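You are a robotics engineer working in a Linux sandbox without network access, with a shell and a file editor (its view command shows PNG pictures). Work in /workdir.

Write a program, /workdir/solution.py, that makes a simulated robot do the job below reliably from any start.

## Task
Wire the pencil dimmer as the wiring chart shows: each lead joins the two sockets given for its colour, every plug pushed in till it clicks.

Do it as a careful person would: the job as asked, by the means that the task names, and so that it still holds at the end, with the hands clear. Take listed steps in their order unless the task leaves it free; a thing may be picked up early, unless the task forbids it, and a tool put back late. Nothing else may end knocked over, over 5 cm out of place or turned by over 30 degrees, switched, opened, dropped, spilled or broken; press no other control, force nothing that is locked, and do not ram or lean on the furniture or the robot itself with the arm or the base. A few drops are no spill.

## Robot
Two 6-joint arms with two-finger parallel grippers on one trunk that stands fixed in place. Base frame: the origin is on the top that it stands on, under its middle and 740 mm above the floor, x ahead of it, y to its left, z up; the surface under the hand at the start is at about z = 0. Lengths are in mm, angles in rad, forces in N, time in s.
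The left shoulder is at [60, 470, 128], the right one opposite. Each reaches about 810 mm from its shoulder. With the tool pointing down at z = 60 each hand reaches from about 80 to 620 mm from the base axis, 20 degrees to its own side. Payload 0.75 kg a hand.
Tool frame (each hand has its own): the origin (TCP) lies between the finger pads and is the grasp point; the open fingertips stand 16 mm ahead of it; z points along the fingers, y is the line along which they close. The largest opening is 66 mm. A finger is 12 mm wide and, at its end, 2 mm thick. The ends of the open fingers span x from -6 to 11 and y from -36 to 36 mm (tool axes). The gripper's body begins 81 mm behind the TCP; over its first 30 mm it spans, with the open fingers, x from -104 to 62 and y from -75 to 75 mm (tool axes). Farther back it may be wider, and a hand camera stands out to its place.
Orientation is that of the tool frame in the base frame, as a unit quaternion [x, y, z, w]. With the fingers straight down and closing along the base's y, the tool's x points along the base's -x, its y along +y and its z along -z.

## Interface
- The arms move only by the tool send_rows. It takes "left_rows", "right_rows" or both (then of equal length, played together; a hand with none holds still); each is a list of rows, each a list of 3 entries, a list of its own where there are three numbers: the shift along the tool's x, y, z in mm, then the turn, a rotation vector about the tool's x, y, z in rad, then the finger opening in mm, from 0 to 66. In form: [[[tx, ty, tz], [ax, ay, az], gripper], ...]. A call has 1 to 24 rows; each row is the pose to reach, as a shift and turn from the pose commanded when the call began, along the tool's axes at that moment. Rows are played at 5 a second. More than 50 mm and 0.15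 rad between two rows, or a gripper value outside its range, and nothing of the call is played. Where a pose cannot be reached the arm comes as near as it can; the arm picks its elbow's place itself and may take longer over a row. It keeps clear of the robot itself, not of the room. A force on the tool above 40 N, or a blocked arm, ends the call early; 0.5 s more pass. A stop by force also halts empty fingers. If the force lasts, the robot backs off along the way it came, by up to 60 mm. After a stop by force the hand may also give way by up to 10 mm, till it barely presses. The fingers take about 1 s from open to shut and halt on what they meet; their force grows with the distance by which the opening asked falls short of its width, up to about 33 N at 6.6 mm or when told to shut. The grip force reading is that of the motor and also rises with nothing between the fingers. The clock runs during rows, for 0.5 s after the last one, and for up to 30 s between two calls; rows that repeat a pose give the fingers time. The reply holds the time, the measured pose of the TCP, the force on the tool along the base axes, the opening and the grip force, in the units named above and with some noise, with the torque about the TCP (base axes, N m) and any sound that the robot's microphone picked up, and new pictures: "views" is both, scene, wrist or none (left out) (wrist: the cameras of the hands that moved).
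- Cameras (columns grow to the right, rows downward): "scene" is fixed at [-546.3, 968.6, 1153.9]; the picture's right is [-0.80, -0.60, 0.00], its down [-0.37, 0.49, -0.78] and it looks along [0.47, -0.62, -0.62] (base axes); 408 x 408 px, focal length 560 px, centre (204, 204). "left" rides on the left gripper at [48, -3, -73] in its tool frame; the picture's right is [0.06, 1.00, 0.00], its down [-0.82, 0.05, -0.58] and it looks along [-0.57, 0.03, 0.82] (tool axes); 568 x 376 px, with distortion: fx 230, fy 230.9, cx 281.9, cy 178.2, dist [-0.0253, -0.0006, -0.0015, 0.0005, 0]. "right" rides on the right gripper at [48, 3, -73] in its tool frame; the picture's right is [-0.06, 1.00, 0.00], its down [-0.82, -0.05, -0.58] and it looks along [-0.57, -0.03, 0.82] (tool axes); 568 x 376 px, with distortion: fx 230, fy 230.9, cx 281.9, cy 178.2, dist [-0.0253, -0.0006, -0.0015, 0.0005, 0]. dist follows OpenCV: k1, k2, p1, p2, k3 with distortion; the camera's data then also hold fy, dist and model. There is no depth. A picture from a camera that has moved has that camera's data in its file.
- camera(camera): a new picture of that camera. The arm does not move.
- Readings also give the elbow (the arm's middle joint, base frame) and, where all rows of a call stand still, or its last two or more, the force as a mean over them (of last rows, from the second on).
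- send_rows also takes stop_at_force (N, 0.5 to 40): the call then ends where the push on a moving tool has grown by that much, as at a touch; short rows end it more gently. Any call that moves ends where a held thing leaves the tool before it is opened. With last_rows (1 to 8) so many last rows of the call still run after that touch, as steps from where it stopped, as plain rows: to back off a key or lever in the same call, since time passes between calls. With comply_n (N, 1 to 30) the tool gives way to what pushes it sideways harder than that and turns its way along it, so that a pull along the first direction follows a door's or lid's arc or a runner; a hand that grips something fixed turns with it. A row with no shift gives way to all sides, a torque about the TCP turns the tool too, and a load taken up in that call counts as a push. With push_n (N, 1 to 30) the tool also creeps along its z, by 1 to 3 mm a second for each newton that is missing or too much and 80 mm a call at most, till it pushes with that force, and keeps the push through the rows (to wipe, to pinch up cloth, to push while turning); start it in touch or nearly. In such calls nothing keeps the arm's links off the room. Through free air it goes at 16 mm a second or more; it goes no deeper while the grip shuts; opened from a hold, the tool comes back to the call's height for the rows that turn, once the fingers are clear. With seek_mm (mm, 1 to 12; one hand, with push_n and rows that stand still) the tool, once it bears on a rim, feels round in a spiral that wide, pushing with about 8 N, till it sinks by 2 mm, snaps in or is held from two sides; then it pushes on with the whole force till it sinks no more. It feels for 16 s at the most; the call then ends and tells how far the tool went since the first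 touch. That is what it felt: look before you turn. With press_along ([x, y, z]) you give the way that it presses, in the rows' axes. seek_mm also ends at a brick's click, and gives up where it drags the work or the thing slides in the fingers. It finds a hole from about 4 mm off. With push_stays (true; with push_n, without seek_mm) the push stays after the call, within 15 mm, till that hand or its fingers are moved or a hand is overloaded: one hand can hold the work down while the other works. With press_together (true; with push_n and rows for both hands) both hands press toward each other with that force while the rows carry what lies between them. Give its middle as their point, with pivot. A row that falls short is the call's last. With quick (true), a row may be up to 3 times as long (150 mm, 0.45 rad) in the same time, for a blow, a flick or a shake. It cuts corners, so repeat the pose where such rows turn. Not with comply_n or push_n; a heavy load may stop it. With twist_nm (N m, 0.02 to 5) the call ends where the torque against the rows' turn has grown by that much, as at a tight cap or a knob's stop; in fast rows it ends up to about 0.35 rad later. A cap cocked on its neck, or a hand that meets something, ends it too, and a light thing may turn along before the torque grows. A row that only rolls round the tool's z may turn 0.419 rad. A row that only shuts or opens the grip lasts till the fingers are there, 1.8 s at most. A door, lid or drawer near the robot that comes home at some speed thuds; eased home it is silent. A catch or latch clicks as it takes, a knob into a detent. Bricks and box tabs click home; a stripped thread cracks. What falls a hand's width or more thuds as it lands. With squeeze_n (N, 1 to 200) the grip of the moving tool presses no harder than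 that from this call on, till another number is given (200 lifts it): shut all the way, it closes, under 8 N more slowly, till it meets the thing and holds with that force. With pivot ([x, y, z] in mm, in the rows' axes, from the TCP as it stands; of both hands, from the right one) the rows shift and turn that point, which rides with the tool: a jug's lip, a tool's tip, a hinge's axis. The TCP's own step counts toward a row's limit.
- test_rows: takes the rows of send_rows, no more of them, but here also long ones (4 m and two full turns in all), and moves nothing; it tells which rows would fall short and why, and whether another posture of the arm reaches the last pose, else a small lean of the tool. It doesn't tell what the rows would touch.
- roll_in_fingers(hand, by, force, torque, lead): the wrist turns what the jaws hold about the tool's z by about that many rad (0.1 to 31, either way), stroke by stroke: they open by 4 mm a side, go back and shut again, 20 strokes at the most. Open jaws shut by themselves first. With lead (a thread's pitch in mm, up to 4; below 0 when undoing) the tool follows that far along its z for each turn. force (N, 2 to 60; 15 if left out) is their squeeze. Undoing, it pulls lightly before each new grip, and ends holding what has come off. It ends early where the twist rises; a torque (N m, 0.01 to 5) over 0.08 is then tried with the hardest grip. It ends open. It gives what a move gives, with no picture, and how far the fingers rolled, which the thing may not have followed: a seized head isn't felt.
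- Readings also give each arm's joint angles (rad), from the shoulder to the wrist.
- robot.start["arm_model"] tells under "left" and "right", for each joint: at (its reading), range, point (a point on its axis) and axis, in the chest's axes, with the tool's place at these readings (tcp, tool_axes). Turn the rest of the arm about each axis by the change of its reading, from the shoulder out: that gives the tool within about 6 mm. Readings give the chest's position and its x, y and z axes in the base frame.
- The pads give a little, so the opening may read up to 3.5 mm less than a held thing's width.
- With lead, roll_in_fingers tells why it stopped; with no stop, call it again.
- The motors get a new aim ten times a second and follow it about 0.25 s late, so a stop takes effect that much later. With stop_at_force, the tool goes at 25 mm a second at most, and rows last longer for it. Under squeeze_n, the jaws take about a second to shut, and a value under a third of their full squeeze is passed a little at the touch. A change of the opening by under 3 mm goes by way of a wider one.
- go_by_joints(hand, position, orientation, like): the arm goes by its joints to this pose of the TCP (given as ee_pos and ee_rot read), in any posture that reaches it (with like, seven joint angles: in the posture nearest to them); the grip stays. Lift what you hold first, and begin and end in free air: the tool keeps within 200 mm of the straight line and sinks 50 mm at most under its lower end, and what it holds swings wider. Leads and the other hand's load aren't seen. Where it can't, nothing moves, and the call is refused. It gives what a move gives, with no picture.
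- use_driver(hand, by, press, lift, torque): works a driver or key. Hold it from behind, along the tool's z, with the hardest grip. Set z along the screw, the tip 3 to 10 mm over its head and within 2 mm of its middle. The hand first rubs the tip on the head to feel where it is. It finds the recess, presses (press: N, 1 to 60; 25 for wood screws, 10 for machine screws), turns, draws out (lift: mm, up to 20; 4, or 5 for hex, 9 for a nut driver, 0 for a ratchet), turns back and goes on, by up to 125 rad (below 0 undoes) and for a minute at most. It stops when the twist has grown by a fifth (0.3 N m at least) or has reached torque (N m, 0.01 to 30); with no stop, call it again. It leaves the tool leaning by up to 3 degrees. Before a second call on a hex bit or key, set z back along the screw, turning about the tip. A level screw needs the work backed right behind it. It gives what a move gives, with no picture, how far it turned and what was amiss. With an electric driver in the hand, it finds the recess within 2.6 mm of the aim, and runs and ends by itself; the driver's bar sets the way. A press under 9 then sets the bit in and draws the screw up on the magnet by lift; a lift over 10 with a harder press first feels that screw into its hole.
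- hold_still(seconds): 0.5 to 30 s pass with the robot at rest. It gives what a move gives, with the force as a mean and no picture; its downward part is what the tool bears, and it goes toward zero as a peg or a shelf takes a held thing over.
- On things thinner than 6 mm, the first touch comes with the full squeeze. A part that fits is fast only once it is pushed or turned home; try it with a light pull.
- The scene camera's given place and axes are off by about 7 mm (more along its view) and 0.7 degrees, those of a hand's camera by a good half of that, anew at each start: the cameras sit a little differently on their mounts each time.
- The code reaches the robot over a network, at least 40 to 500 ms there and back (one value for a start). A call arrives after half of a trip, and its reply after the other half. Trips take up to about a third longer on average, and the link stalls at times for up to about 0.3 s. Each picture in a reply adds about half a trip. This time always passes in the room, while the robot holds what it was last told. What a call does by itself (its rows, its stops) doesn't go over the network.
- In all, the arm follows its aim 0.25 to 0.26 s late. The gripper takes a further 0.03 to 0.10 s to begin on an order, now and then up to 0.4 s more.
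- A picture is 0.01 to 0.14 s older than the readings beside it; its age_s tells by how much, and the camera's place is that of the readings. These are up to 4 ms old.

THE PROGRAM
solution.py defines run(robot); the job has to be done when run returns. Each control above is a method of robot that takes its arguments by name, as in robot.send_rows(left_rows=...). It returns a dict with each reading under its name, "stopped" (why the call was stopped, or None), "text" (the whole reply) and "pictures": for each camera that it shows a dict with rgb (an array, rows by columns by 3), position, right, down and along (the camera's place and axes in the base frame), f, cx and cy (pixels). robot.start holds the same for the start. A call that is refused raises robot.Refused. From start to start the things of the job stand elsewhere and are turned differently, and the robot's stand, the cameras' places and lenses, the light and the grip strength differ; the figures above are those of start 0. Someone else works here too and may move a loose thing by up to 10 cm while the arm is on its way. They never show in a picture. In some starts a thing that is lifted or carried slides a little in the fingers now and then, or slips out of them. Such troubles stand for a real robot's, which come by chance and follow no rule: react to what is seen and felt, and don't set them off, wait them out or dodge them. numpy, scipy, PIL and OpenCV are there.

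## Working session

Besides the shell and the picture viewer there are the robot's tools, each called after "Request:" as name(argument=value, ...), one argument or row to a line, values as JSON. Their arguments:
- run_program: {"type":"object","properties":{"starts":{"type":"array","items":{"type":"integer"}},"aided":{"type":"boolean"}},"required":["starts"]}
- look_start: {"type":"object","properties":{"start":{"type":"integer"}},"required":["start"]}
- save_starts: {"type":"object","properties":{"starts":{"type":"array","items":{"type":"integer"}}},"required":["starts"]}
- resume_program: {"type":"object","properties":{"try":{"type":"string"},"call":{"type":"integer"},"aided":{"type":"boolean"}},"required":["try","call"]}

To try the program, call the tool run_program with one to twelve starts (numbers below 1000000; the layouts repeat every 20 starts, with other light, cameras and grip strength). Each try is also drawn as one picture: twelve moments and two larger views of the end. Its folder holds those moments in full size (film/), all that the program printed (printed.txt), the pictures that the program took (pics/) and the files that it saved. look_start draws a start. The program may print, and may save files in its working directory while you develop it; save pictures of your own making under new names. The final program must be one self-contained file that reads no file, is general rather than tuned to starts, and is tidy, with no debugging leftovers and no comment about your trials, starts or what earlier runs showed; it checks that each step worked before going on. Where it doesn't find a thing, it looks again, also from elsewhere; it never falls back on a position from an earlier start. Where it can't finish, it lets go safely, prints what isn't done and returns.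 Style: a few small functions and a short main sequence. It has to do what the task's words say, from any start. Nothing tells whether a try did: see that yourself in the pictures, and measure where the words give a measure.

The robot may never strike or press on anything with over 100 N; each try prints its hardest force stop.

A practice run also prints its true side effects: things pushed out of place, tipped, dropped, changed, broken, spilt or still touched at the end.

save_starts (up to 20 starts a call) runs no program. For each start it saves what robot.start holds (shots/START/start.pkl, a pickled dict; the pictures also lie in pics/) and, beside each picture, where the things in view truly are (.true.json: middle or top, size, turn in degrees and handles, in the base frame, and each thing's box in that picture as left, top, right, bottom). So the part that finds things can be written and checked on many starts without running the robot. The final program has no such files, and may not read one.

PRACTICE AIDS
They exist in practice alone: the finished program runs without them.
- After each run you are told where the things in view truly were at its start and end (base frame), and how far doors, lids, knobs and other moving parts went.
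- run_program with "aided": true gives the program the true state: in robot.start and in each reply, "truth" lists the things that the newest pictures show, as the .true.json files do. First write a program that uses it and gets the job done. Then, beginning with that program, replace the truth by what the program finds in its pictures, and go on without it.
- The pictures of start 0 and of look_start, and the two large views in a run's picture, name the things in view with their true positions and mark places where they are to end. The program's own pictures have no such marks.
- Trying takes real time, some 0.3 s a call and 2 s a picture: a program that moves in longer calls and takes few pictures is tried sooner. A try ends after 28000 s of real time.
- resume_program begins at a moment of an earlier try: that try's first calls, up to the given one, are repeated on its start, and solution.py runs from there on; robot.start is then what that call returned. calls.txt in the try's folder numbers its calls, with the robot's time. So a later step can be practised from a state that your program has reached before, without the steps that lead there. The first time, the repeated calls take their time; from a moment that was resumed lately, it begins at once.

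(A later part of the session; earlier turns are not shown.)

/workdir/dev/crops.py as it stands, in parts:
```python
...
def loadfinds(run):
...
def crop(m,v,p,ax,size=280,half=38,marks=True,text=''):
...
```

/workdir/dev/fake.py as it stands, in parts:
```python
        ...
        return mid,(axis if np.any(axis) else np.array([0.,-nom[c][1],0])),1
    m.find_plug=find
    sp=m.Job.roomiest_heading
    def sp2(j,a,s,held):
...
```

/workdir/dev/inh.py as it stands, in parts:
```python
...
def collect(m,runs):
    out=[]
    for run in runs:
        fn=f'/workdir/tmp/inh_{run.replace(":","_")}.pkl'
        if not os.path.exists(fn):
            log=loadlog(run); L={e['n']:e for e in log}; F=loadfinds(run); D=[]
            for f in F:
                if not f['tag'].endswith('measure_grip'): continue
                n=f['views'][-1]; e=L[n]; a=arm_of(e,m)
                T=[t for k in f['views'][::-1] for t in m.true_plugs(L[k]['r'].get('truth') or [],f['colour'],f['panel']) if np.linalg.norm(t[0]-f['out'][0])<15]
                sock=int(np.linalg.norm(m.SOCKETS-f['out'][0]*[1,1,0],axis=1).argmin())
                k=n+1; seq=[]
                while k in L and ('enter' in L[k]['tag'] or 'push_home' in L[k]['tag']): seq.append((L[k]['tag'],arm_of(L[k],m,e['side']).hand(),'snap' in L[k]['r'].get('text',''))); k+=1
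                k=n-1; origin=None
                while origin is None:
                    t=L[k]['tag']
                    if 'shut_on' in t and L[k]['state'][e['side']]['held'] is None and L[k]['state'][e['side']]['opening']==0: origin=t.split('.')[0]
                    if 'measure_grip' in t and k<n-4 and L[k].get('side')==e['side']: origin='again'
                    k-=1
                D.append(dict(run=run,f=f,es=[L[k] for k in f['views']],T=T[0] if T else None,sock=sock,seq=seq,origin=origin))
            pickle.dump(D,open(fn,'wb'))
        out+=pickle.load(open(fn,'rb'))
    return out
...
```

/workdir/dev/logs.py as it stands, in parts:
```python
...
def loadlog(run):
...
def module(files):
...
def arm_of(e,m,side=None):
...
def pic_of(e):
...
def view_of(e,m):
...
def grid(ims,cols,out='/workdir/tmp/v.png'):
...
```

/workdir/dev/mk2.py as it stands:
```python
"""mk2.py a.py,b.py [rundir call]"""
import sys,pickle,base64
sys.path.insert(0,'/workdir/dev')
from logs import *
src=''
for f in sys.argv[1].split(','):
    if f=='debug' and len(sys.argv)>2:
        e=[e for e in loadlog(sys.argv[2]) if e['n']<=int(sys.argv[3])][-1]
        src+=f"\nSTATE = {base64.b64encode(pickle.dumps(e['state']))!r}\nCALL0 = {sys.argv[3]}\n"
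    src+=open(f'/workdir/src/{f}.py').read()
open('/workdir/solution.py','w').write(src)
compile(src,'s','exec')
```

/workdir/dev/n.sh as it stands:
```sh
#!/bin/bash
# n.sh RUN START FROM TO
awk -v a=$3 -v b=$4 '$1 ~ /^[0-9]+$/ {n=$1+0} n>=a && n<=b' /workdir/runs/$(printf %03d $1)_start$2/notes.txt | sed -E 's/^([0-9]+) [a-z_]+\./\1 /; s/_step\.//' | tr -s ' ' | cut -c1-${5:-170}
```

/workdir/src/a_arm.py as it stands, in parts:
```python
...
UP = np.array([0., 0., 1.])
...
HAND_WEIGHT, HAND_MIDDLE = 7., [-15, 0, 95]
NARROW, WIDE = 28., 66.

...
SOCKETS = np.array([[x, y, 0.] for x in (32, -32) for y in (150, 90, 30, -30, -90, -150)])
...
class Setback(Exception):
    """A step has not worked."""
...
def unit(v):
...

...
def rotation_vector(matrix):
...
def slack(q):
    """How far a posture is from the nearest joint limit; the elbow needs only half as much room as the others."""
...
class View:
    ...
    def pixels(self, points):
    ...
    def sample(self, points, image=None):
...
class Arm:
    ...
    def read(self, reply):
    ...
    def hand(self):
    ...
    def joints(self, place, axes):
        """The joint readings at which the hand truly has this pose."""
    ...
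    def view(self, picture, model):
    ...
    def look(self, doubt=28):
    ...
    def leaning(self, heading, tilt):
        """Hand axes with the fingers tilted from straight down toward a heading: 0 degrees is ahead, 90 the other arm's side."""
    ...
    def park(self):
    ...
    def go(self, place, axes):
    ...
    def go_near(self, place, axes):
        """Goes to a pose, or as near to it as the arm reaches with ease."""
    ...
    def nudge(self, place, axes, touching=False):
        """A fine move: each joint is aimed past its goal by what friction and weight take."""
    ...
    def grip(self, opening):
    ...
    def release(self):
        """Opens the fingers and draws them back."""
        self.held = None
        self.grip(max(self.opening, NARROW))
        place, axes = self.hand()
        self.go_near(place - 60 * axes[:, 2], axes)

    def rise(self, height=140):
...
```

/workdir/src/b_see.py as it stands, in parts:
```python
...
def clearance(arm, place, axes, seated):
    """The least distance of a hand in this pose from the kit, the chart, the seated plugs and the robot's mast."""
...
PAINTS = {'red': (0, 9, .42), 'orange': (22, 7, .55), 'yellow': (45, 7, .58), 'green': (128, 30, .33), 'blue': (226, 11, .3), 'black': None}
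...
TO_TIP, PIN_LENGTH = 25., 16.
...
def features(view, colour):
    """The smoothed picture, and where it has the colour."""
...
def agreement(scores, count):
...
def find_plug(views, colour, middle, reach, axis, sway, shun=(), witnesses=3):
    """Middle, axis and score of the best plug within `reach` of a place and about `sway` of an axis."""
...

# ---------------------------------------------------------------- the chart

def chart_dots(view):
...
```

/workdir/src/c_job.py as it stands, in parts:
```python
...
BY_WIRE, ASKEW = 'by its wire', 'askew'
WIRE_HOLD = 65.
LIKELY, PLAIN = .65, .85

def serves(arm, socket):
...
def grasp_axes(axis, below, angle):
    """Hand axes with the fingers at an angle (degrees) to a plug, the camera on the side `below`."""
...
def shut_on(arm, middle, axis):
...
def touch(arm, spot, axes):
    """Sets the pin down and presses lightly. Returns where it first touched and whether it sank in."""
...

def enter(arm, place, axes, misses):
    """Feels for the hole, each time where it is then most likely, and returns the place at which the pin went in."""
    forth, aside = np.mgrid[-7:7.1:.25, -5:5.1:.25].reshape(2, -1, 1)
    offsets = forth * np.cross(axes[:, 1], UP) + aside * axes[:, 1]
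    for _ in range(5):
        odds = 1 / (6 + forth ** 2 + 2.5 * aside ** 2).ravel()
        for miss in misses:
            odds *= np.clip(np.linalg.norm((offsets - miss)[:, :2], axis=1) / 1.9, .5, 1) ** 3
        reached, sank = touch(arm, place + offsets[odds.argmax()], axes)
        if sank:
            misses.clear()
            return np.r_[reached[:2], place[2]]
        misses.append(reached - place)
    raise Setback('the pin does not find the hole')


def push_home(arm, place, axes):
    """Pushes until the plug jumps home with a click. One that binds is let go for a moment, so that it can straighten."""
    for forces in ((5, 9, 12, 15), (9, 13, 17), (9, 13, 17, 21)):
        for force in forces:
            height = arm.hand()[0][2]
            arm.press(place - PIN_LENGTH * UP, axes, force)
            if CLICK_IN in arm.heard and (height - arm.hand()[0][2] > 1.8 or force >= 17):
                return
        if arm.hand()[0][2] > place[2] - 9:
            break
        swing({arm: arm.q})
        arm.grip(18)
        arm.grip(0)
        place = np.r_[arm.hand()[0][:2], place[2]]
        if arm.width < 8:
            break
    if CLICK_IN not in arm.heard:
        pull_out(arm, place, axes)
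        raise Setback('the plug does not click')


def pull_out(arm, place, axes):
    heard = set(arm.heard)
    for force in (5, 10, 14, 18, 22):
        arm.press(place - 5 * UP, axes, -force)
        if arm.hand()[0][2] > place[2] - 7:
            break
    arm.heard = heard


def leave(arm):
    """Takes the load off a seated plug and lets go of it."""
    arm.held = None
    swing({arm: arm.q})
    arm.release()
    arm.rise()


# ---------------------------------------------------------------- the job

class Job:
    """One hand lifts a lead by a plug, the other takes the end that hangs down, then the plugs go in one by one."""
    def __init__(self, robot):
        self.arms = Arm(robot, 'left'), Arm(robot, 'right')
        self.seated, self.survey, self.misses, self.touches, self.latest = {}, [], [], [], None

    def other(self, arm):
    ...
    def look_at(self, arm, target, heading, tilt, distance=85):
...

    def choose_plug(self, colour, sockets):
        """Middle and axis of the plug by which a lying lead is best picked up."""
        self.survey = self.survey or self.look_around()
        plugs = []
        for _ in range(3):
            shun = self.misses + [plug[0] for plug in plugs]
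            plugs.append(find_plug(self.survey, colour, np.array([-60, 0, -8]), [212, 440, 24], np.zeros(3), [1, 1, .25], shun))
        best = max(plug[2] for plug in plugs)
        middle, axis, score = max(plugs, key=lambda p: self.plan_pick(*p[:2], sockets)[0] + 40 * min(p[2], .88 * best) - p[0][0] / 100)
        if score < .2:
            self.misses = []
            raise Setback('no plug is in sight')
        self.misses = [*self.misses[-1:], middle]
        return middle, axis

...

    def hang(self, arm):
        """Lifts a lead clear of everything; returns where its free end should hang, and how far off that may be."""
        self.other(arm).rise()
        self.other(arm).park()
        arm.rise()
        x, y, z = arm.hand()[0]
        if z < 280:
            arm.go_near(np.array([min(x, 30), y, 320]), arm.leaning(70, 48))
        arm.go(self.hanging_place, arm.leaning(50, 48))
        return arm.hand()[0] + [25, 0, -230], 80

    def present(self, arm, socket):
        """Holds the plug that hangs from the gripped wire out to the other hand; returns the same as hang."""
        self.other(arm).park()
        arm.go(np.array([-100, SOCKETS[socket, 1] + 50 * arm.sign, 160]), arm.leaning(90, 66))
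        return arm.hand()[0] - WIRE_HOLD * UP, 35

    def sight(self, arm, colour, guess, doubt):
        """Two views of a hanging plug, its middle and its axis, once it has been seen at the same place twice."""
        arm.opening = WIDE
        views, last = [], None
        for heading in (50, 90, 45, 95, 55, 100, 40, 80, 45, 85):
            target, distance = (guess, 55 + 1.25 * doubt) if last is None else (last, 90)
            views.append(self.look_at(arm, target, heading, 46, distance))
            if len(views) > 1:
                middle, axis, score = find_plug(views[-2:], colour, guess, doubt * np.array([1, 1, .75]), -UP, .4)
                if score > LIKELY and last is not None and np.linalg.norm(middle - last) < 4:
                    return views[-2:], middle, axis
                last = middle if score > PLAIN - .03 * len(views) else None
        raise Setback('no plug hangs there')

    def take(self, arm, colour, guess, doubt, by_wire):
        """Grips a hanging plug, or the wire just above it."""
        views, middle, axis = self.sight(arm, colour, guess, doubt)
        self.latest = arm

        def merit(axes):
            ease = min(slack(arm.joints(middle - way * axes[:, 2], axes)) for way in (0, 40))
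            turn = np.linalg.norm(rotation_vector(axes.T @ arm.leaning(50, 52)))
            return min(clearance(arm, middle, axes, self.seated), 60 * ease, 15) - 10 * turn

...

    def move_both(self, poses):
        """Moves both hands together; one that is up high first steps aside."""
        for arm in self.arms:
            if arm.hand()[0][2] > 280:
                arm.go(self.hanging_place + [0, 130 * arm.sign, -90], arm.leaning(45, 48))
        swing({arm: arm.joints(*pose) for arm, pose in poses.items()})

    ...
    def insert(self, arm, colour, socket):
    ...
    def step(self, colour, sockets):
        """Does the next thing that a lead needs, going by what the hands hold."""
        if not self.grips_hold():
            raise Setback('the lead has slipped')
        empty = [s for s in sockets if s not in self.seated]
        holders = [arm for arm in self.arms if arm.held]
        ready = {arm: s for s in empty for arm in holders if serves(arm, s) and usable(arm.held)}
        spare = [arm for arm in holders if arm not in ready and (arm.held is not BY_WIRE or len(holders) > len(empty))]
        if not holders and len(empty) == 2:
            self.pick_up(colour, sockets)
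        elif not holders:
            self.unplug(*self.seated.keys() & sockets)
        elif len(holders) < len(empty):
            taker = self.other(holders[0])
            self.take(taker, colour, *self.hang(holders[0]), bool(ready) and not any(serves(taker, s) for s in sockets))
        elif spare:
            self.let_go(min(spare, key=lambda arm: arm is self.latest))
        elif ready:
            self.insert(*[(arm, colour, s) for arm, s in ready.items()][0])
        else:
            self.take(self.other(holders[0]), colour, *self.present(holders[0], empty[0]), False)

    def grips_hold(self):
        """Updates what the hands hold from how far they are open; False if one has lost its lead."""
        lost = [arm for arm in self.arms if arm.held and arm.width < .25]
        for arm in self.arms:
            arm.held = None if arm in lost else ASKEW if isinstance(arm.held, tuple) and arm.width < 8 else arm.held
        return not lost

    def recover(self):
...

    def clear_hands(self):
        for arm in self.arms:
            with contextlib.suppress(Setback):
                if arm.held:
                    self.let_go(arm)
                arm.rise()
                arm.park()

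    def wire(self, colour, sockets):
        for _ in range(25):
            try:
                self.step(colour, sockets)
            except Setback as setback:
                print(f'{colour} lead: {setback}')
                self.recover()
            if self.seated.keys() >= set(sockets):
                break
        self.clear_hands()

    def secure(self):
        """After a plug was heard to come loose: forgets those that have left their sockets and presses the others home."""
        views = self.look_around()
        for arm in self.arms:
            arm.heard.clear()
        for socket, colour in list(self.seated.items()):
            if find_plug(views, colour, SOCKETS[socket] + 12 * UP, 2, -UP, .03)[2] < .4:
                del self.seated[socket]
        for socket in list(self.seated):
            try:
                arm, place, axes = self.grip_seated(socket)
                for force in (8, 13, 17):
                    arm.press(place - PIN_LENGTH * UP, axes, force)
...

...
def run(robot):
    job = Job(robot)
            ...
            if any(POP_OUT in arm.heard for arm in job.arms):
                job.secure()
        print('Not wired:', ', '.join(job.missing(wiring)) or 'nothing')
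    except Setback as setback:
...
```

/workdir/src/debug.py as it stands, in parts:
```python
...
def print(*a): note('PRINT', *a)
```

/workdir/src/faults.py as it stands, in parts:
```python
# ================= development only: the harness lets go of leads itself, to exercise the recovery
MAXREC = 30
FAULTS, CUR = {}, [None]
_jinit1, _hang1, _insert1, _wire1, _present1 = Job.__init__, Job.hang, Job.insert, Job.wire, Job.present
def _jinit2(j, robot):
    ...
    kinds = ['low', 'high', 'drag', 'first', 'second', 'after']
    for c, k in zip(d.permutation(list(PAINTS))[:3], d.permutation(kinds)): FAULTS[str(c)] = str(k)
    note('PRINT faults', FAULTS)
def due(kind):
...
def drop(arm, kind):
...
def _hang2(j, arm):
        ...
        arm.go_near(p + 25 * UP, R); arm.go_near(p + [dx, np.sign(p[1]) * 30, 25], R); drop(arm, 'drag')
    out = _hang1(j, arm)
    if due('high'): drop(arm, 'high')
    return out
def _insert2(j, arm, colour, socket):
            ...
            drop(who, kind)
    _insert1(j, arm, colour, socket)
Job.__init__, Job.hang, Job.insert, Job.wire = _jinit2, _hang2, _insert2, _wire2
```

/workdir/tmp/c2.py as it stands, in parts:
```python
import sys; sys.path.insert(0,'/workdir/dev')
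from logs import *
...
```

View /workdir/tmp/v.png

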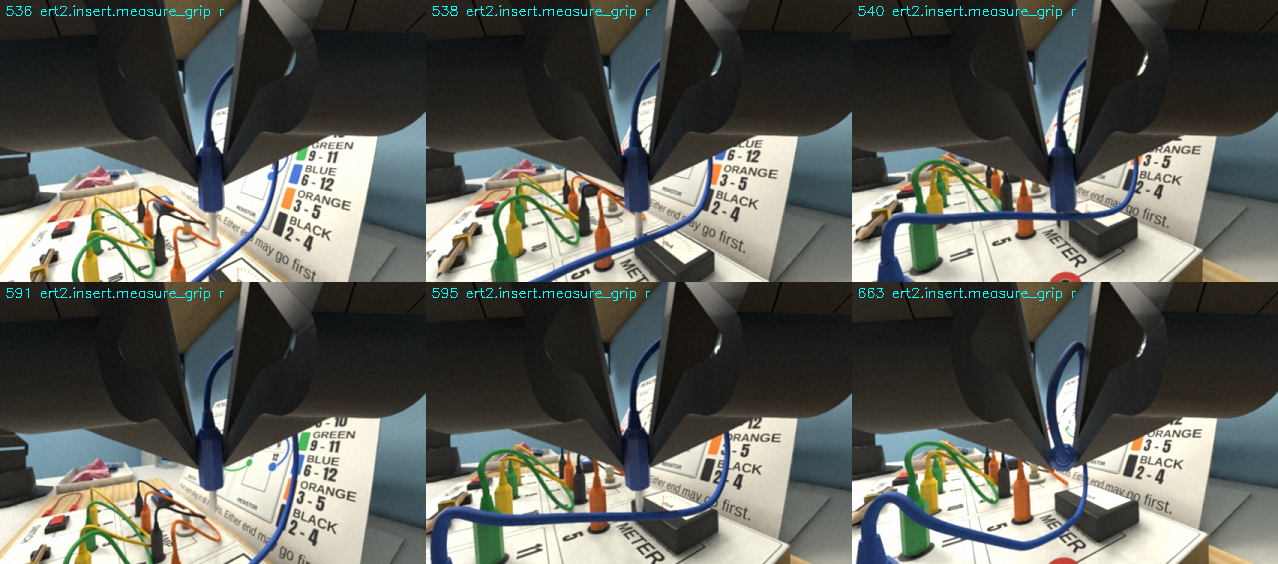

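```bash
cd /workdir && python3 - <<'E'
import sys; sys.path.insert(0,'/workdir/dev')
from logs import *
ims=[]
for run,ns in (('17:20',(640,644,659,663,902,906)),('17:25',(695,699,703,1129,1131,1133))):
    L=[e for e in loadlog(run) if 'side' in e]
    for n in ns:
        e=min(L,key=lambda e:abs(e['n']-n))
        im=cv2.resize(pic_of(e)['rgb'][::-1,::-1].copy(),None,fx=.72,fy=.72,interpolation=cv2.INTER_AREA)
        cv2.putText(im,f"{run} {e['n']} {e['tag'][-14:]} {e['side'][0]}",(5,15),0,0.45,(0,255,255),1); ims.append(im)
grid(ims,3)
E
f(){ bash dev/n.sh 17 $1 $2 $3 150 | grep -v "LOOK\|PRINT\|go_near" | sed -E 's/ lag \[[^]]*\]//; s/ [0-9]+\.[0-9] \[/ [/' | cut -c1-130; }; f 20 611 668; echo; f 25 686 708; echo; f 25 1123 1141
```

```text
611 shut_on.grip L [-175.6 75.1 -32.1] F [ 0 -5 5] w 10.9
STEP red [1, 2, 3, 4, 5, 7, 8, 9, 10, 11] [(90, array([ 2.8, 0. , -4.4])), None]
612 _hang2.hang.park R [ -77.2 -200. 167.2] F [2 2 0] w 65.9
615 _hang2.hang.go L [-115.2 97.4 333.7] F [ -4 14 -11] w 10.9
 FIND [617, 619] red 0.92 [-83.1 101.9 98.4] [ 2 -1 -100] err [-2.6 0. -2.4] ang [-0.6 1.1]
 FIND [619, 621] red 1.23 [-83. 105.7 95.4] [ 1 -3 -100] err [ 1.5 -0.2 0.6] ang [-0.8 1.8]
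 FIND [621, 623] red 1.27 [-83.6 105.1 95.6] [ 0 -4 -100] err [0.6 0.4 0.4] ang [-2.2 0. ]
624 take.go R [-101.8 82. 107.6] F [1 3 5] w 44.1
 FIND [621, 623, 625] red 1.30 [-83.6 105.1 95.6] [ 1 -4 -100] err [ 0.8 -0.1 0.4] ang [-1.4 1.7]
626 take.nudge R [-91.8 96.8 97.7] F [ -4 -12 0] w 44.1
627 take.nudge R [-83.2 106.9 98.9] F [ -4 -12 0] w 44.1
628 take.nudge R [-80.8 109.7 98. ] F [ -5 -13 -1] w 44.1
629 shut_on.grip R [-79.6 111.2 98.5] F [ -3 -11 0] w 10.9
STEP red [1, 2, 3, 4, 5, 7, 8, 9, 10, 11] [(90, array([ 2.8, 0. , -4.4])), (52, array([ 6.8, -0. , -3.8]))]
630 move_both.go L [-112.8 218.6 238. ] F [ 2 -12 6] w 10.9
631 let_go.move_both L [-112.1 180.8 199.1] F [-1 -1 7] w 10.9
631 let_go.move_both R [-108.5 11.2 185. ] F [ 3 12 2] w 10.9
632 let_go.move_both R [-111.3 92.7 331.1] F [ -2 -14 -11] w 10.9
632 let_go.move_both L [-101.8 144.3 136.7] F [-2 -2 5] w 10.9
633 release.grip L [-101.9 143.2 136.8] F [ 0 -1 1] w 28.1
STEP red [1, 2, 3, 4, 5, 7, 8, 9, 10, 11] [None, (52, array([ 6.8, -0. , -3.8]))]
635 _hang2.hang.park L [-78.9 393.9 171.5] F [-7 7 -7] w 65.9
636 _hang2.hang.go R [-110.9 94. 332.4] F [-2 -9 -7] w 10.9
 FIND [638, 640] red 1.16 [-109.9 121.2 129.7] [-15 -42 -90] err [-0.8 -0. 0.3] ang [24.5 6.2]
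 FIND [640, 642] red 1.15 [-109.9 121.2 129.7] [-15 -43 -89] err [-0.5 -0.6 0.3] ang [10.8 23.5]
643 take.go L [-134.1 139.7 139.3] F [-2 -1 4] w 44.1
 FIND [640, 642, 644] red 1.21 [-109.9 121.2 129.7] [-15 -43 -89] err [-0.4 -0.6 0.3] ang [ 9.3 24.5]
645 take.nudge L [-118.6 129.8 131.5] F [-4 11 1] w 44.1
646 take.nudge L [-107.7 123. 132.7] F [-5 11 0] w 44.1
647 take.nudge L [-106.3 120.5 132.4] F [-6 12 1] w 44.1
648 shut_on.grip L [-106.5 120.5 132. ] F [-4 10 0] w 10.9
STEP red [1, 2, 3, 4, 5, 7, 8, 9, 10, 11] [(52, array([ 4. , -0. , -1.4])), (52, array([ 6.8, -0. , -3.8]))]
649 move_both.go R [-113.4 -27.7 235.2] F [ 1 10 6] w 10.9
650 let_go.move_both L [-111.7 179. 180. ] F [ 0 -2 -9] w 10.9
650 let_go.move_both R [-112.2 9.3 195.2] F [-2 1 7] w 10.9
651 let_go.move_both L [-110.8 99.8 332.2] F [ -2 13 -12] w 10.9
651 let_go.move_both R [-102.7 45.6 132. ] F [-1 3 5] w 10.9
652 release.grip R [-102.7 45.1 129.9] F [-2 0 3] w 28.1
STEP red [1, 2, 3, 4, 5, 7, 8, 9, 10, 11] [(52, array([ 4. , -0. , -1.4])), None]
654 _hang2.hang.park R [ -79.3 -203.3 169.6] F [-7 -4 -9] w 65.9
655 _hang2.hang.go L [-111.2 98.5 334. ] F [-2 10 -8] w 10.9
 FIND [657, 659] red 0.87 [-112.9 74.3 119. ] [ 56 35 -75] err [-0.2 0. -0. ] ang [16.4 34. ]
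 FIND [659, 661] red 0.82 [-113. 73.5 119.2] [ 55 34 -76] err [-0.7 0.7 -0.2] ang [36.2 7.9]
662 take.go R [-127. 52.5 112.1] F [-1 4 6] w 44.1
 FIND [659, 661, 663] red 0.91 [-113. 75.4 118.1] [ 50 39 -77] err [ 0.7 -0.6 -0.1] ang [35. 10.5]
664 take.nudge R [-148.4 44.5 156.5] F [-2 -1 -8] w 44.1
665 take.nudge R [-142.9 50.9 165.4] F [ -2 -11 -3] w 44.1
666 take.nudge R [-142.6 52.8 168.1] F [ -2 -12 -2] w 44.1
667 take.grip R [-142.6 53.6 168.1] F [ -2 -12 -2] w 0.0
STEP red [1, 2, 3, 4, 5, 7, 8, 9, 10, 11] [(52, array([ 4. , -0. , -1.4])), 'by its wire']
SETBACK the lead has slipped
668 release.grip R [-141.8 53.2 167.7] F [ 0 -11 -1] w 28.1

686 pull_out.press R [ -27.1 -148.6 22.2] F [ -6 -6 -14] w 11.2
STEP blue [1, 2, 3, 4, 7, 8, 9, 10] [None, (50, array([ 6.8, -0. , -0.8]))]
687 _hang2.hang.park L [-83.2 343.1 171.4] F [ 2 -3 0] w 65.9
690 _hang2.hang.go R [-112.2 40.3 321.7] F [ -2 -14 -11] w 11.2
 FIND [692, 694] blue 0.00 [-87.2 40.3 91.7] [ 0 0 -100] err [71.3 23.5 14.3] ang [0. 0.]
 FIND [694, 696] blue 0.93 [-96.3 55.7 88.5] [-41 -61 -68] err [10.7 0.1 7.5] ang [ 6.4 41.6]
 FIND [696, 698] blue 0.88 [-105.6 65.3 98.1] [-43 -63 -64] err [-2.1 1.8 -2.1] ang [38.7 20.7]
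 FIND [698, 700] blue 0.87 [-105.6 65.8 98. ] [-41 -64 -65] err [-3.2 -0.4 -2. ] ang [15.6 40.9]
701 take.go L [-119.7 88.9 100.1] F [ 2 -2 8] w 43.9
 FIND [698, 700, 702] blue 0.89 [-103.6 63. 95.8] [-30 -67 -68] err [ 0.2 -0.3 0.2] ang [24.2 34.4]
703 take.nudge L [-131.8 101.5 103.3] F [ 1 -1 -6] w 43.9
704 take.nudge L [-89.8 109.5 137.6] F [ 0 -12 -4] w 43.9
705 take.nudge L [-80.4 108. 137.4] F [-3 10 0] w 43.9
706 take.nudge L [-80.2 104.2 138.4] F [-3 11 -1] w 43.9
707 take.grip L [-81.2 102.3 138.6] F [-2 7 0] w 0.0
STEP blue [1, 2, 3, 4, 7, 8, 9, 10] ['by its wire', (50, array([ 6.8, -0. , -0.8]))]
SETBACK the lead has slipped
708 release.grip L [-81.1 102.7 137.8] F [-2 6 0] w 28.1

1123 shut_on.grip L [-110.4 77.2 2.4] F [-2 5 3] w 11.5
STEP blue [0, 1, 2, 3, 4, 6, 7, 8, 9, 10] [(-90, array([-3.2, 0. , -4.6])), None]
1124 _hang2.hang.park R [ -77.1 -258.5 161.2] F [1 1 0] w 65.9
1127 _hang2.hang.go L [-113.9 47.6 335. ] F [ 0 13 -11] w 11.5
 FIND [1129, 1131] blue 1.25 [-98.1 78.1 60.2] [ 32 -76 -56] err [-1.9 -0.1 -0.2] ang [-44.2 17.4]
 FIND [1131, 1133] blue 1.35 [-98.1 79.4 59.7] [ 33 -75 -58] err [-0.5 0.4 0.3] ang [-17.9 43.1]
1134 take.go R [-118.9 61.1 73.7] F [ -1 -18 -3] w 43.9
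 FIND [1131, 1133, 1135] blue 1.28 [-98. 80.6 59.8] [ 33 -74 -59] err [-1. 1.1 0.2] ang [-12.6 44.6]
1136 take.nudge R [-104. 75.6 65.2] F [ -3 -11 1] w 43.9
1137 take.nudge R [-99.2 81.9 60.5] F [ -3 -18 -1] w 43.9
1138 take.nudge R [-97.4 83.5 59.1] F [ -2 -19 0] w 43.9
1139 shut_on.grip R [-96.7 84.4 59.5] F [ -2 -17 -1] w 0.0
SETBACK the fingers have missed the plug
1140 release.grip R [-96.5 84.6 59.5] F [ -2 -16 -1] w 28.1
```

View /workdir/tmp/v.png

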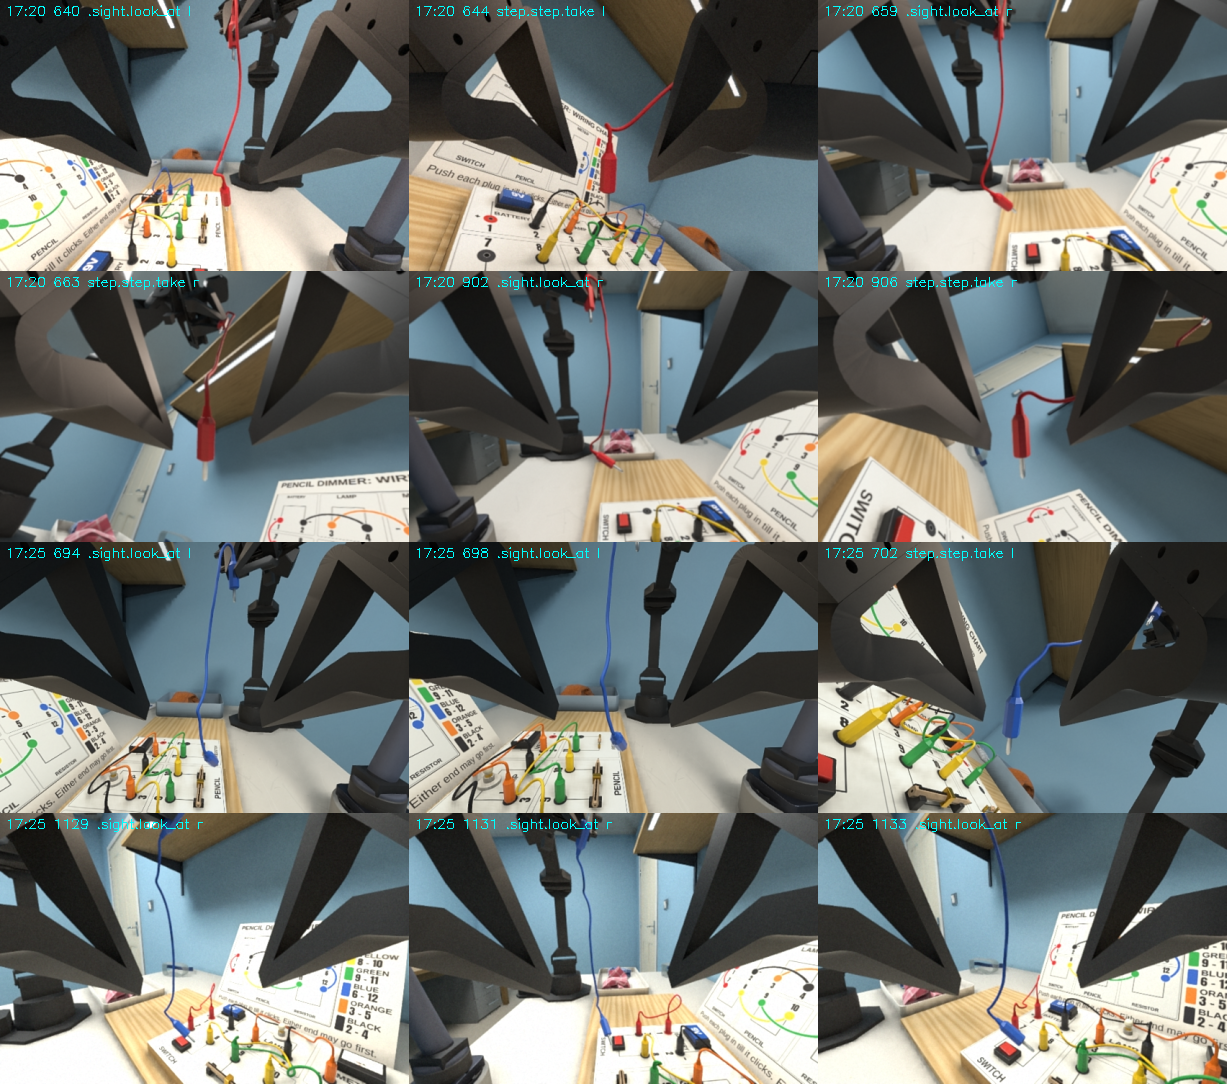

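```bash
cd /workdir && python3 - <<'E'
import sys; sys.path.insert(0,'/workdir/dev')
from crops import *
m=module('a_arm,b_see,c_job')
ims=[]
L=[e for e in loadlog('17:38') if 'side' in e and e['n']>450]
P=m.SOCKETS[9]+[0,0,10]
c=[]
for e in L:
    v=view_of(e,m); px=v.pixels(P); d=np.linalg.norm(v.place-P)
    if 20<px[0]<548 and 20<px[1]<356 and v.free[int(px[1]),int(px[0])] and d<260: c.append((d,v))
for d,v in sorted(sorted(c,key=lambda x:x[0])[:8],key=lambda x:x[1].n): ims.append(crop(m,v,P,-m.UP,marks=False,half=45,size=300))
grid(ims,4)
E
grep -n -B3 -A2 -i "stop" runs/017_start27/notes.txt | sed -E 's/ lag \[[^]]*\]//' | tr -s ' ' | cut -c1-200 | head -20;  grep -n -B3 -A2 -i "stop" runs/017_start25/notes.txt | sed -E 's/ lag \[[^]]*\]//' | tr -s ' ' | cut -c1-200 | head; bash dev/n.sh 17 27 318 327 | sed -E 's/ lag \[[^]]*\]//'
```

```text
170-143 release.go_near.go L 183.9 [-76.9 407. 221.1] F [ 2 -1 -7] w 65.8
171-144 wire.recover.park L 184.9 [-68.2 403. 175.2] F [ 1 -1 5] w 65.8
172-145 recover.release.grip R 186.1 [ -2. -269.1 4.4] F [ 7 0 -3] w 28.0
173:146 release.go_near.go R 187.3 [ -7.8 -273.9 47.3] F [ 3 -3 6] w 28.0 stopped in row 2 (right hand): the force on the tool passed its limit at 40 N (the readings are from after the stop); the comm
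174-147 rise.go_near.go R 188.5 [ -10.5 -274.4 127.6] F [-1 1 -8] w 28.0
175-148 wire.recover.park R 192.7 [ -74.9 -203.1 155.7] F [ 2 0 -4] w 66.1
403-335 release.go_near.go L 517.8 [-92.1 349.8 220.4] F [ 0 -3 -6] w 65.9
404-336 wire.recover.park L 519.0 [-84. 342.1 173.9] F [0 1 6] w 65.9
405-337 recover.release.grip R 520.4 [ -13.1 -270.9 7.4] F [1 0 0] w 28.1
406:338 release.go_near.go R 521.9 [ -19.9 -280.2 52. ] F [ 0 -2 5] w 28.1 stopped in row 2 (right hand): the force on the tool passed its limit at 40 N (the readings are from after the stop); the com
407-339 rise.go_near.go R 523.4 [ -22.1 -280.8 129.1] F [-1 2 -9] w 28.1
408-340 wire.recover.park R 527.6 [ -76.9 -260.1 157.4] F [ 2 0 -7] w 65.9
318 shut_on.grip L 407.5 [-29.1 29.2 12.8] F [-1 10 3] w 10.9
319 pull_out.press L 408.2 [-29.4 29.7 14.6] F [ 1 18 -7] w 10.9
320 pull_out.press L 409.0 [-29.4 29.7 15. ] F [ 1 12 -10] w 10.9
321 pull_out.press L 409.8 [-29.2 29.5 15.6] F [ 0 12 -12] w 10.9
322 pull_out.press L 410.6 [-29.2 29.4 15.9] F [ 0 -2 -13] w 10.9
323 pull_out.press L 411.3 [-29.1 28.5 21.4] F [ -1 0 -12] w 10.9
STEP green [1, 2, 3, 4] [(50, array([4.8, 0. , 0.2])), None]
324 _hang2.hang.park R 412.1 [ -74.7 -200.6 163. ] F [-4 -2 -2] w 66.1 heard: pop
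325 go_near.go L 413.3 [-29.4 28.9 125.2] F [ 0 1 -7] w 10.9
326 go_near.go L 415.8 [-29.7 26.7 304.4] F [ 0 -1 -6] w 10.9
327 _hang2.hang.go L 417.2 [-112.4 86.9 328.1] F [ 3 -16 9] w 11.2
```

View /workdir/tmp/v.png

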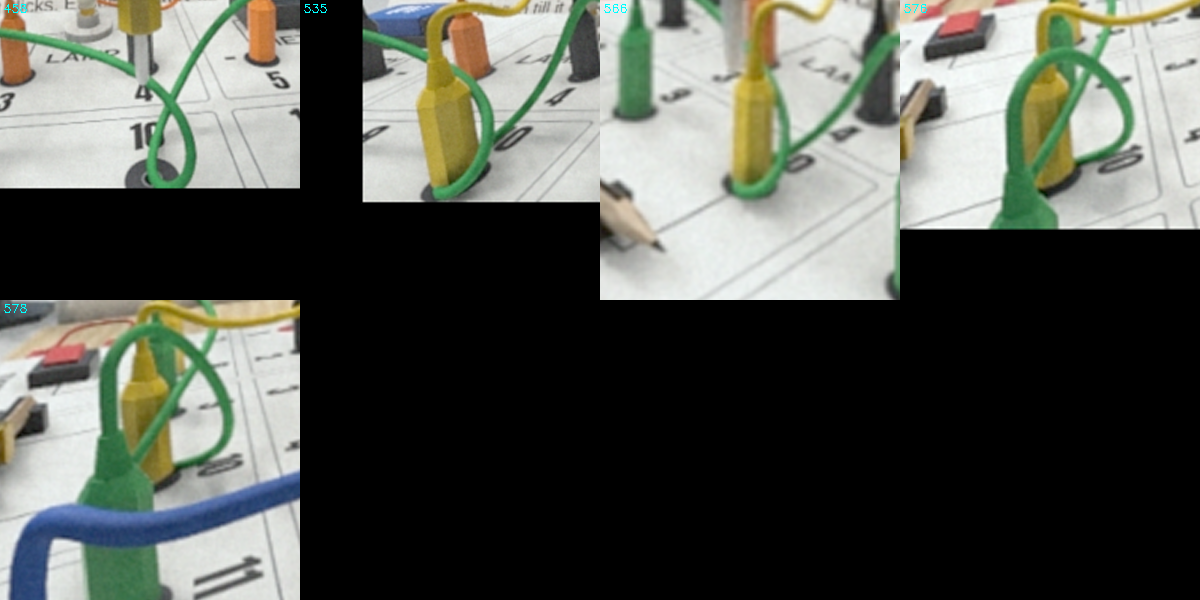

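```bash
cd /workdir && sed -i "s/('enter' in L\[k\]\['tag'\] or/('enter' in L[k]['tag'] or 'touch' in L[k]['tag'] or/" dev/inh.py && sed -n '/^def err/,/^def\|^if/p' dev/ev.py | head -8; cat > tmp/i2.py <<'E'
import sys; sys.path.insert(0,'/workdir/dev')
from inh import *
from multiprocessing import Pool
m=module('a_arm,b_see,c_job,debug'); m.find_plug=m._find0
R=[d[6:8]+':'+d.split('start')[1] for d in sorted(glob.glob('runs/01[67]_*'))]
D=[d for d in collect(m,R) if d['T'] and d['f']['out'][2]>.9]
def one(i):
    d=D[i]; V=[view_of(e,m) for e in d['es']]
    for v in V: v.place,v.axes=V[-1].place,V[-1].axes
    a=arm_of(d['es'][-1],m); P,A=a.hand(); h=m.unit(A[:,2]*[1,1,0]); f=d['f']; out=[]
    T=d['T'][0]+25*d['T'][1]
    for vs,w in ((V,3),(V,2),(V,1),(V[:1],1),(None,0)):
        p,ax,s=m.find_plug(vs,f['colour'],*f['args'],(),w) if vs else (f['args'][0],f['args'][2],0)
        t=p+25*ax-T; out.append((t@h,t@A[:,1],t[2],s,(p-P)@A[:,1],np.degrees((ax-d['T'][1])@h),np.degrees(ax@A[:,1])))
    return out
if __name__=='__main__':
    with Pool(2) as p: X=np.array(p.map(one,range(len(D))))
    pickle.dump((X,[(d['run'],d['sock']+1,d['f']['colour'],d['origin'],d['f']['views'][-1]) for d in D]),open('tmp/i2.pkl','wb'))
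    np.set_printoptions(precision=2,suppress=True)
    print(len(X)); print(X.mean(0)); print(X.std(0)); print(np.sort(abs(X[...,0]),0)[-6:].T)
E
timeout 560 python3 tmp/i2.py
```

```text
def err(m,v,p,ax,T):
    ce,ta,tl=T; sd=m.unit(np.cross(ta,ce-v.place)); B=np.array([np.cross(sd,ta),sd,ta])
    return np.r_[B@(p-ce),np.degrees(B@ax)[:2],(B@(p+25*ax-ce-25*ta))[:2]]
if __name__=='__main__':
219
[[-0.33  0.25 -0.18  1.28  0.01  1.03 -0.07]
 [-0.28  0.25 -0.19  1.31  0.01  1.07 -0.07]
 [-0.46  0.27 -0.19  1.33  0.02  0.92 -0.04]
 [-0.46  0.24 -0.19  1.3   0.01  0.74 -0.07]
 [ 1.21  0.26  0.16  0.    0.    1.   -0.  ]]
[[0.92 0.58 0.56 0.06 0.19 1.77 0.46]
 [0.97 0.58 0.58 0.06 0.2  1.86 0.45]
 [0.98 0.59 0.57 0.06 0.19 1.66 0.47]
 [1.28 0.59 0.57 0.06 0.21 2.41 0.51]
 [1.41 0.55 1.19 0.   0.02 1.23 0.06]]
[[2.35 2.46 2.48 2.52 2.89 4.18]
 [2.27 2.48 2.48 2.49 2.77 5.31]
 [2.4  2.42 2.59 2.68 2.72 3.65]
 [2.58 3.53 3.81 5.09 5.44 6.65]
 [4.06 4.18 4.44 4.59 6.61 8.21]]
```

```bash
cd /workdir && cp -r src tmp/src_017 && python3 - <<'E'
p='src/a_arm.py'; s=open(p).read()
s=s.replace('''        """Opens the fingers and draws them back."""
''','''        """Opens the fingers and draws them back, or up where there is no room behind."""
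''')
s=s.replace('''        self.go_near(place - 60 * axes[:, 2], axes)
''','''        roomy = all(clearance(self, place - way * axes[:, 2], axes, ()) > 15 for way in (35, 60))
        self.go_near(place + 60 * (-axes[:, 2] if roomy else UP), axes)
''')
open(p,'w').write(s)

p='src/b_see.py'; s=open(p).read()
s=s.replace('''# ---------------------------------------------------------------- the chart
''','''def find_wire(views, colour, near):
    """Where a hanging wire crosses the level of a place."""
    places = near + np.mgrid[-45:45:.5, -45:45:.5, :1][..., 0].T
    paint = agreement([view.sample(places, features(view, colour)[1]) for view in views], 3)
    paint = cv2.blur(paint, (7, 7)) * (1 - np.linalg.norm(places - near, axis=2) / 150)
    if paint.max() < .2:
        raise Setback('no wire hangs there')
    return places.reshape(-1, 3)[paint.argmax()]


# ---------------------------------------------------------------- the chart
''')
open(p,'w').write(s)

p='src/c_job.py'; s=open(p).read()
old=s[s.index("def enter("):s.index("def push_home(")]
new='''def enter(arm, place, axes, misses):
    """Feels for the hole, each time where it is then most likely, and returns the place at which the pin went in."""
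    forth, aside = np.mgrid[-7:7.1:.25, -5:5.1:.25].reshape(2, -1, 1)
    spots = place + forth * np.cross(axes[:, 1], UP) + aside * axes[:, 1]
    tip = arm.held[0] + TO_TIP * arm.held[1]
    for _ in range(4):
        odds = 1 / (6 + forth ** 2 + 3 * aside ** 2).ravel()
        for missed_place, missed_axes in misses:
            apart = np.linalg.norm((spots - missed_place + (axes - missed_axes) @ tip)[:, :2], axis=1)
            odds *= np.clip(apart / 1.9, .5, 1) ** 3
        reached, sank = touch(arm, spots[odds.argmax()], axes)
        if sank:
            misses.clear()
            return np.r_[reached[:2], place[2]]
        misses.append((reached, axes))
    raise Setback('the pin does not find the hole')


'''
s=s.replace(old,new)
s=s.replace('''            break
    arm.heard = heard
''','''            break
    arm.rise()
    arm.heard = heard
''')
s=s.replace('''def pull_out(arm, place, axes):
''','''def pull_out(arm, place, axes):
    """Draws a plug from its socket; the pop that this makes is not taken for a mishap."""
''')
old=s[s.index("    def hang(self"):s.index("    def move_both(")]
new='''    def hang(self, arm):
        """Lifts a lead clear, turned anew after each setback; returns where its free end should be, and how far off."""
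        self.other(arm).rise()
        self.other(arm).park()
        arm.rise()
        x, y, z = arm.hand()[0]
        if z < 280:
            arm.go_near(np.array([min(x, 30), y, 320]), arm.leaning(70, 48))
        arm.go_near(self.hanging_place, arm.leaning(50 + 35 * (self.setbacks % 3), 48))
        return arm.hand()[0] + [25, 0, -230], 80

    def present(self, arm, socket):
        """Holds the plug that hangs from the gripped wire out to the other hand; returns the same as hang."""
        self.other(arm).park()
        heading = (90, 125, 55)[self.setbacks % 3]
        arm.go_near(np.array([-100, SOCKETS[socket, 1] + 50 * arm.sign, 160]), arm.leaning(heading, 66))
        return arm.hand()[0] - WIRE_HOLD * UP, 35

    def sight(self, arm, colour, guess, doubt):
        """Two views of a hanging plug, its middle and its axis, once it has been seen at the same place twice."""
        arm.opening, holder = WIDE, self.other(arm)
        views, last = [], None
        for heading in (50, 90, 45, 95, 55, 100, 40, 80, 45, 85):
            target, distance = (guess, 55 + 1.25 * doubt) if last is None else (last, 90)
            views.append(self.look_at(arm, target, heading, 46, distance))
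            if len(views) < 2:
                continue
            middle, axis, score = find_plug(views[-2:], colour, guess, doubt * np.array([1, 1, .75]), -UP, .4)
            if score < LIKELY or last is None or np.linalg.norm(middle - last) > 4:
                last = middle if score > PLAIN - .03 * len(views) else None
            elif middle[2] < 78:
                holder.go_near(holder.hand()[0] + (100 - middle[2]) * UP, holder.hand()[1])
                views, last = [], None
            else:
                return views[-2:], middle, axis
        raise Setback('no plug hangs there')

    def take_plug(self, arm, colour, guess, doubt):
        """Grips a hanging plug in the way in which it can go into a socket."""
        def merit(axes):
            ease = min(slack(arm.joints(middle - way * axes[:, 2], axes)) for way in (0, 40))
            turn = np.linalg.norm(rotation_vector(axes.T @ arm.leaning(50, 52)))
            return min(clearance(arm, middle, axes, self.seated), 60 * ease, 15) - 10 * turn

        views, middle, axis = self.sight(arm, colour, guess, doubt)
        axes = max((grasp_axes(axis, -arm.leaning(heading, 90)[:, 2], 52) for heading in range(-40, 141, 10)), key=merit)
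        back = np.cross(axes[:, 1], axis)
        arm.opening, self.latest = HALF_OPEN, arm
        arm.go(middle + 30 * back - 5 * axis, axes)
        middle, axis, _ = find_plug(views + [arm.look()], colour, middle, 4, axis, .05)
        axes = grasp_axes(axis, back, 52)
        for way in (14, 3, 0):
            arm.nudge(middle - 6 * axis + 5 * axes[:, 2] + way * back, axes)
        shut_on(arm, middle, axis)

    def take_wire(self, arm, colour, guess, doubt):
        """Grips the wire a little above a hanging plug."""
        views, middle, _ = self.sight(arm, colour, guess, doubt)
        near = middle + WIRE_HOLD * UP
        place = find_wire(views + [self.look_at(arm, near, heading, 60) for heading in (90, 50)], colour, near)
        arm.opening, self.latest, axes = HALF_OPEN, arm, arm.leaning(50, 72)
        arm.go(place - 30 * axes[:, 2], axes)
        for way in (9, -3, -7):
            arm.nudge(place - way * axes[:, 2], axes)
        arm.grip(0)
        if arm.width < THINNEST:
            raise Setback('the fingers have missed the wire')
        arm.held = BY_WIRE

'''
s=s.replace(old,new)
s=s.replace('''            self.take(taker, colour, *self.hang(holders[0]), bool(ready) and not any(serves(taker, s) for s in sockets))
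''','''            take = self.take_wire if ready and not any(serves(taker, s) for s in sockets) else self.take_plug
            take(taker, colour, *self.hang(holders[0]))
''')
s=s.replace("self.take(self.other(holders[0]), colour, *self.present(holders[0], empty[0]), False)","self.take_plug(self.other(holders[0]), colour, *self.present(holders[0], empty[0]))")
s=s.replace("arm.width < .25]","arm.width < THINNEST]")
s=s.replace("WIRE_HOLD = 65.\n","WIRE_HOLD, THINNEST = 65., .25\n")
s=s.replace('''        self.seated, self.survey, self.misses, self.touches, self.latest = {}, [], [], [], None
''','''        self.seated = {}  # the colour in each socket whose plug has clicked
        self.survey = []  # views of the lying leads
        self.tried = []  # places where no plug could be picked up
        self.misses = []  # poses in which the pin has missed its hole
        self.setbacks = 0  # since the last step that worked
        self.latest = self.hanging_place = None
''')
old=s[s.index("    def choose_plug("):s.index("    def hang(self")]
s=s.replace(old,old.replace("self.misses","self.tried"))
s=s.replace("self.touches","self.misses").replace("len(self.misses) >= 15","len(self.misses) >= 16")
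old=s[s.index("    def wire(self"):s.index("    def secure(")]
new='''    def wire(self, colour, sockets):
        """Works on a lead until both plugs are seated; after many setbacks in a row it is laid down and picked up afresh."""
        for _ in range(30):
            try:
                self.step(colour, sockets)
                self.setbacks = 0
            except Setback as setback:
                print(f'{colour} lead: {setback}')
                self.setbacks += 1
                self.recover()
                if self.setbacks % 6 == 0:
                    self.clear_hands()
            if self.seated.keys() >= set(sockets):
                break
        self.clear_hands()

'''
s=s.replace(old,new)
s=s.replace('''    def clear_hands(self):
''','''    def clear_hands(self):
        self.misses = []
''')
open(p,'w').write(s)
p='src/a_arm.py'; s=open(p).read()
s=s.replace("NARROW, WIDE = 28., 66.","NARROW, HALF_OPEN, WIDE = 28., 44., 66.")
open(p,'w').write(s)
p='dev/fake.py'; s=open(p).read()
s=s.replace("    m.find_plug=find\n","    m.find_plug=find; m.find_wire=lambda v,c,n:n\n    import os; SB=int(os.environ.get('SB',0)); st=m.Job.step\n    def st2(j,*a): j.setbacks=SB; st(j,*a)\n    m.Job.step=st2\n")
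s=s.replace("    job.secure()\n","")
open(p,'w').write(s)
E
cat > tmp/w1.py <<'E'
import sys; sys.path.insert(0,'/workdir/dev')
from crops import *
np.set_printoptions(precision=0,suppress=True,linewidth=200)
m=module('a_arm,b_see,c_job')
for run in ('16:12','16:15','16:9','17:20','17:25','17:33'):
    log=loadlog(run); L={e['n']:e for e in log}; o=[]
    for f in loadfinds(run):
        n=f['views'][-1]
        if f['tag'].endswith('take') and any(L[k]['tag'].endswith('take.grip') for k in range(n,n+6) if k in L):
            V=[view_of(L[k],m) for k in f['views']]; p,ax,s=f['out']; near=p+65*m.UP
            try: o.append(f"{f['colour']} {m.find_wire(V,f['colour'],near)[:2]-near[:2]} {-65*ax[:2]}")
            except m.Setback: o.append('none')
    print(run,o[:2],o[2::4])
E
python3 tmp/w1.py; for sb in 0 1 2; do echo SB $sb; SB=$sb timeout 250 python3 dev/fake.py -45 -145 | grep -v "lambda\|leave\|pick_up" | cut -c1-60; done
```

```text
16:12 ['blue [-2. -2.] [ 1. -1.]', 'red [-2.  3.] [1. 3.]'] []
16:15 ['blue [-2. -2.] [ 1. -0.]', 'red [-2.  3.] [1. 3.]'] []
16:9 ['blue [-2. -2.] [ 1. -1.]', 'red [ 2. -2.] [2. 1.]'] []
17:20 ['blue [-2. -2.] [ 1. -1.]', 'red [-14.  -6.] [-33. -26.]'] ['red [-14.  -6.] [-32. -26.]', 'red [-14.  -6.] [-32. -26.]', 'none', 'none', 'none']
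17:25 ['blue [-1. -1.] [2. 1.]', 'blue [ 4. -1.] [5. 0.]'] ['blue [20. 19.] [19. 44.]', 'blue [20. 21.] [19. 44.]']
17:33 ['blue [-2. -1.] [-0.  0.]', 'blue [3. 1.] [4. 2.]'] ['red [-2.  3.] [1. 3.]']
SB 0
-45 time 589.4 {3: (30, 16), 5: (30, 15), 2: (40, 15), 4: (3
   grip:349 [13.43  8.96  0.25]
   take_plug:838 [22.25 50.62  0.31]
   take_wire:845 [37.73 52.74  0.61]
   let_go:873 [ 37.55 100.1    0.4 ]
-145 time 593.3999999999999 {3: (30, 16), 5: (50, 14), 2: (4
   grip:349 [9.61 8.96 0.25]
   sight:810 [20.36 23.17  0.34]
   take_plug:834 [46.41 37.06  0.16]
   take_plug:838 [19.3  51.02  0.21]
   take_wire:845 [37.73 52.74  0.61]
   present:801 [21.06 87.82  0.39]
   let_go:873 [28.46 99.83  0.43]
SB 1
-45 time 597.1999999999998 {3: (30, 16), 5: (30, 15), 2: (40
   grip:349 [20.36  8.96  0.25]
   take_plug:838 [25.2  50.62  0.31]
-145 time 599.5999999999998 {3: (30, 16), 5: (50, 14), 2: (4
   grip:349 [20.36  8.96  0.26]
   take_plug:834 [51.54 37.06  0.17]
   take_plug:838 [25.2  51.02  0.25]
   present:801 [38.78 87.82  0.26]
SB 2
-45 time 605.4000000000001 {3: (30, 16), 5: (30, 15), 2: (40
   grip:349 [7.18 8.96 0.25]
   take_plug:838 [15.81 50.62  0.31]
   let_go:873 [20.81 37.89  0.43]
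-145 time 610.5999999999999 {3: (30, 16), 5: (50, 14), 2: (4
   grip:349 [3.41 8.96 0.25]
   sight:810 [18.26 23.17  0.34]
   take_plug:834 [ 9.08 37.06  0.16]
   take_plug:838 [ 3.74 51.02  0.21]
   insert:885 [13.95 35.81  0.34]
   present:801 [21.94 55.84  0.35]
   let_go:873 [ 9.65 24.4   0.39]
```

```bash
cd /workdir && python3 - <<'E'
p='src/c_job.py'; s=open(p).read()
s=s.replace("heading = (90, 125, 55)[self.setbacks % 3]","heading = 90 + 18 * (self.setbacks % 3)")
open(p,'w').write(s)
p='src/faults.py'; s=open(p).read()
s=s.replace("""    for c, k in zip(d.permutation(list(PAINTS))[:3], d.permutation(kinds)): FAULTS[str(c)] = str(k)
""","""    for c, k in zip(d.permutation(['red', 'blue']), ['high', d.choice(['after', 'askew'])]): FAULTS[str(c)] = str(k)
    FAULTS[str(d.choice(['orange', 'black', 'green', 'yellow']))] = str(d.choice(['drag', 'mid', 'mid', 'after']))
""")
s=s.replace("""    out = _hang1(j, arm)
""","""    if due('mid'):
        arm.rise(); p, R = arm.hand(); arm.go_near(np.array([min(p[0], 30), p[1], 320]), arm.leaning(70, 48))
        arm.go_near((arm.hand()[0] + j.hanging_place) / 2, arm.leaning(60, 48)); drop(arm, 'mid')
    out = _hang1(j, arm)
""")
s=s.replace("""    _insert1(j, arm, colour, socket)
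""","""    if not other.held and due('askew'):
        arm.held = ASKEW; raise Setback('FAULT askew')
    _insert1(j, arm, colour, socket)
""").replace("MAXREC = 30","MAXREC = 20")
open(p,'w').write(s)
E
SB=2 timeout 250 python3 dev/fake.py -145 | grep -v "lambda\|leave\|pick_up" | cut -c1-60; python3 dev/mk2.py a_arm,b_see,c_job,debug,faults
```

```text
-145 time 612.5999999999999 {3: (30, 16), 5: (50, 14), 2: (4
   grip:349 [20.62  8.96  0.26]
   take_plug:838 [25.32 51.02  0.29]
```

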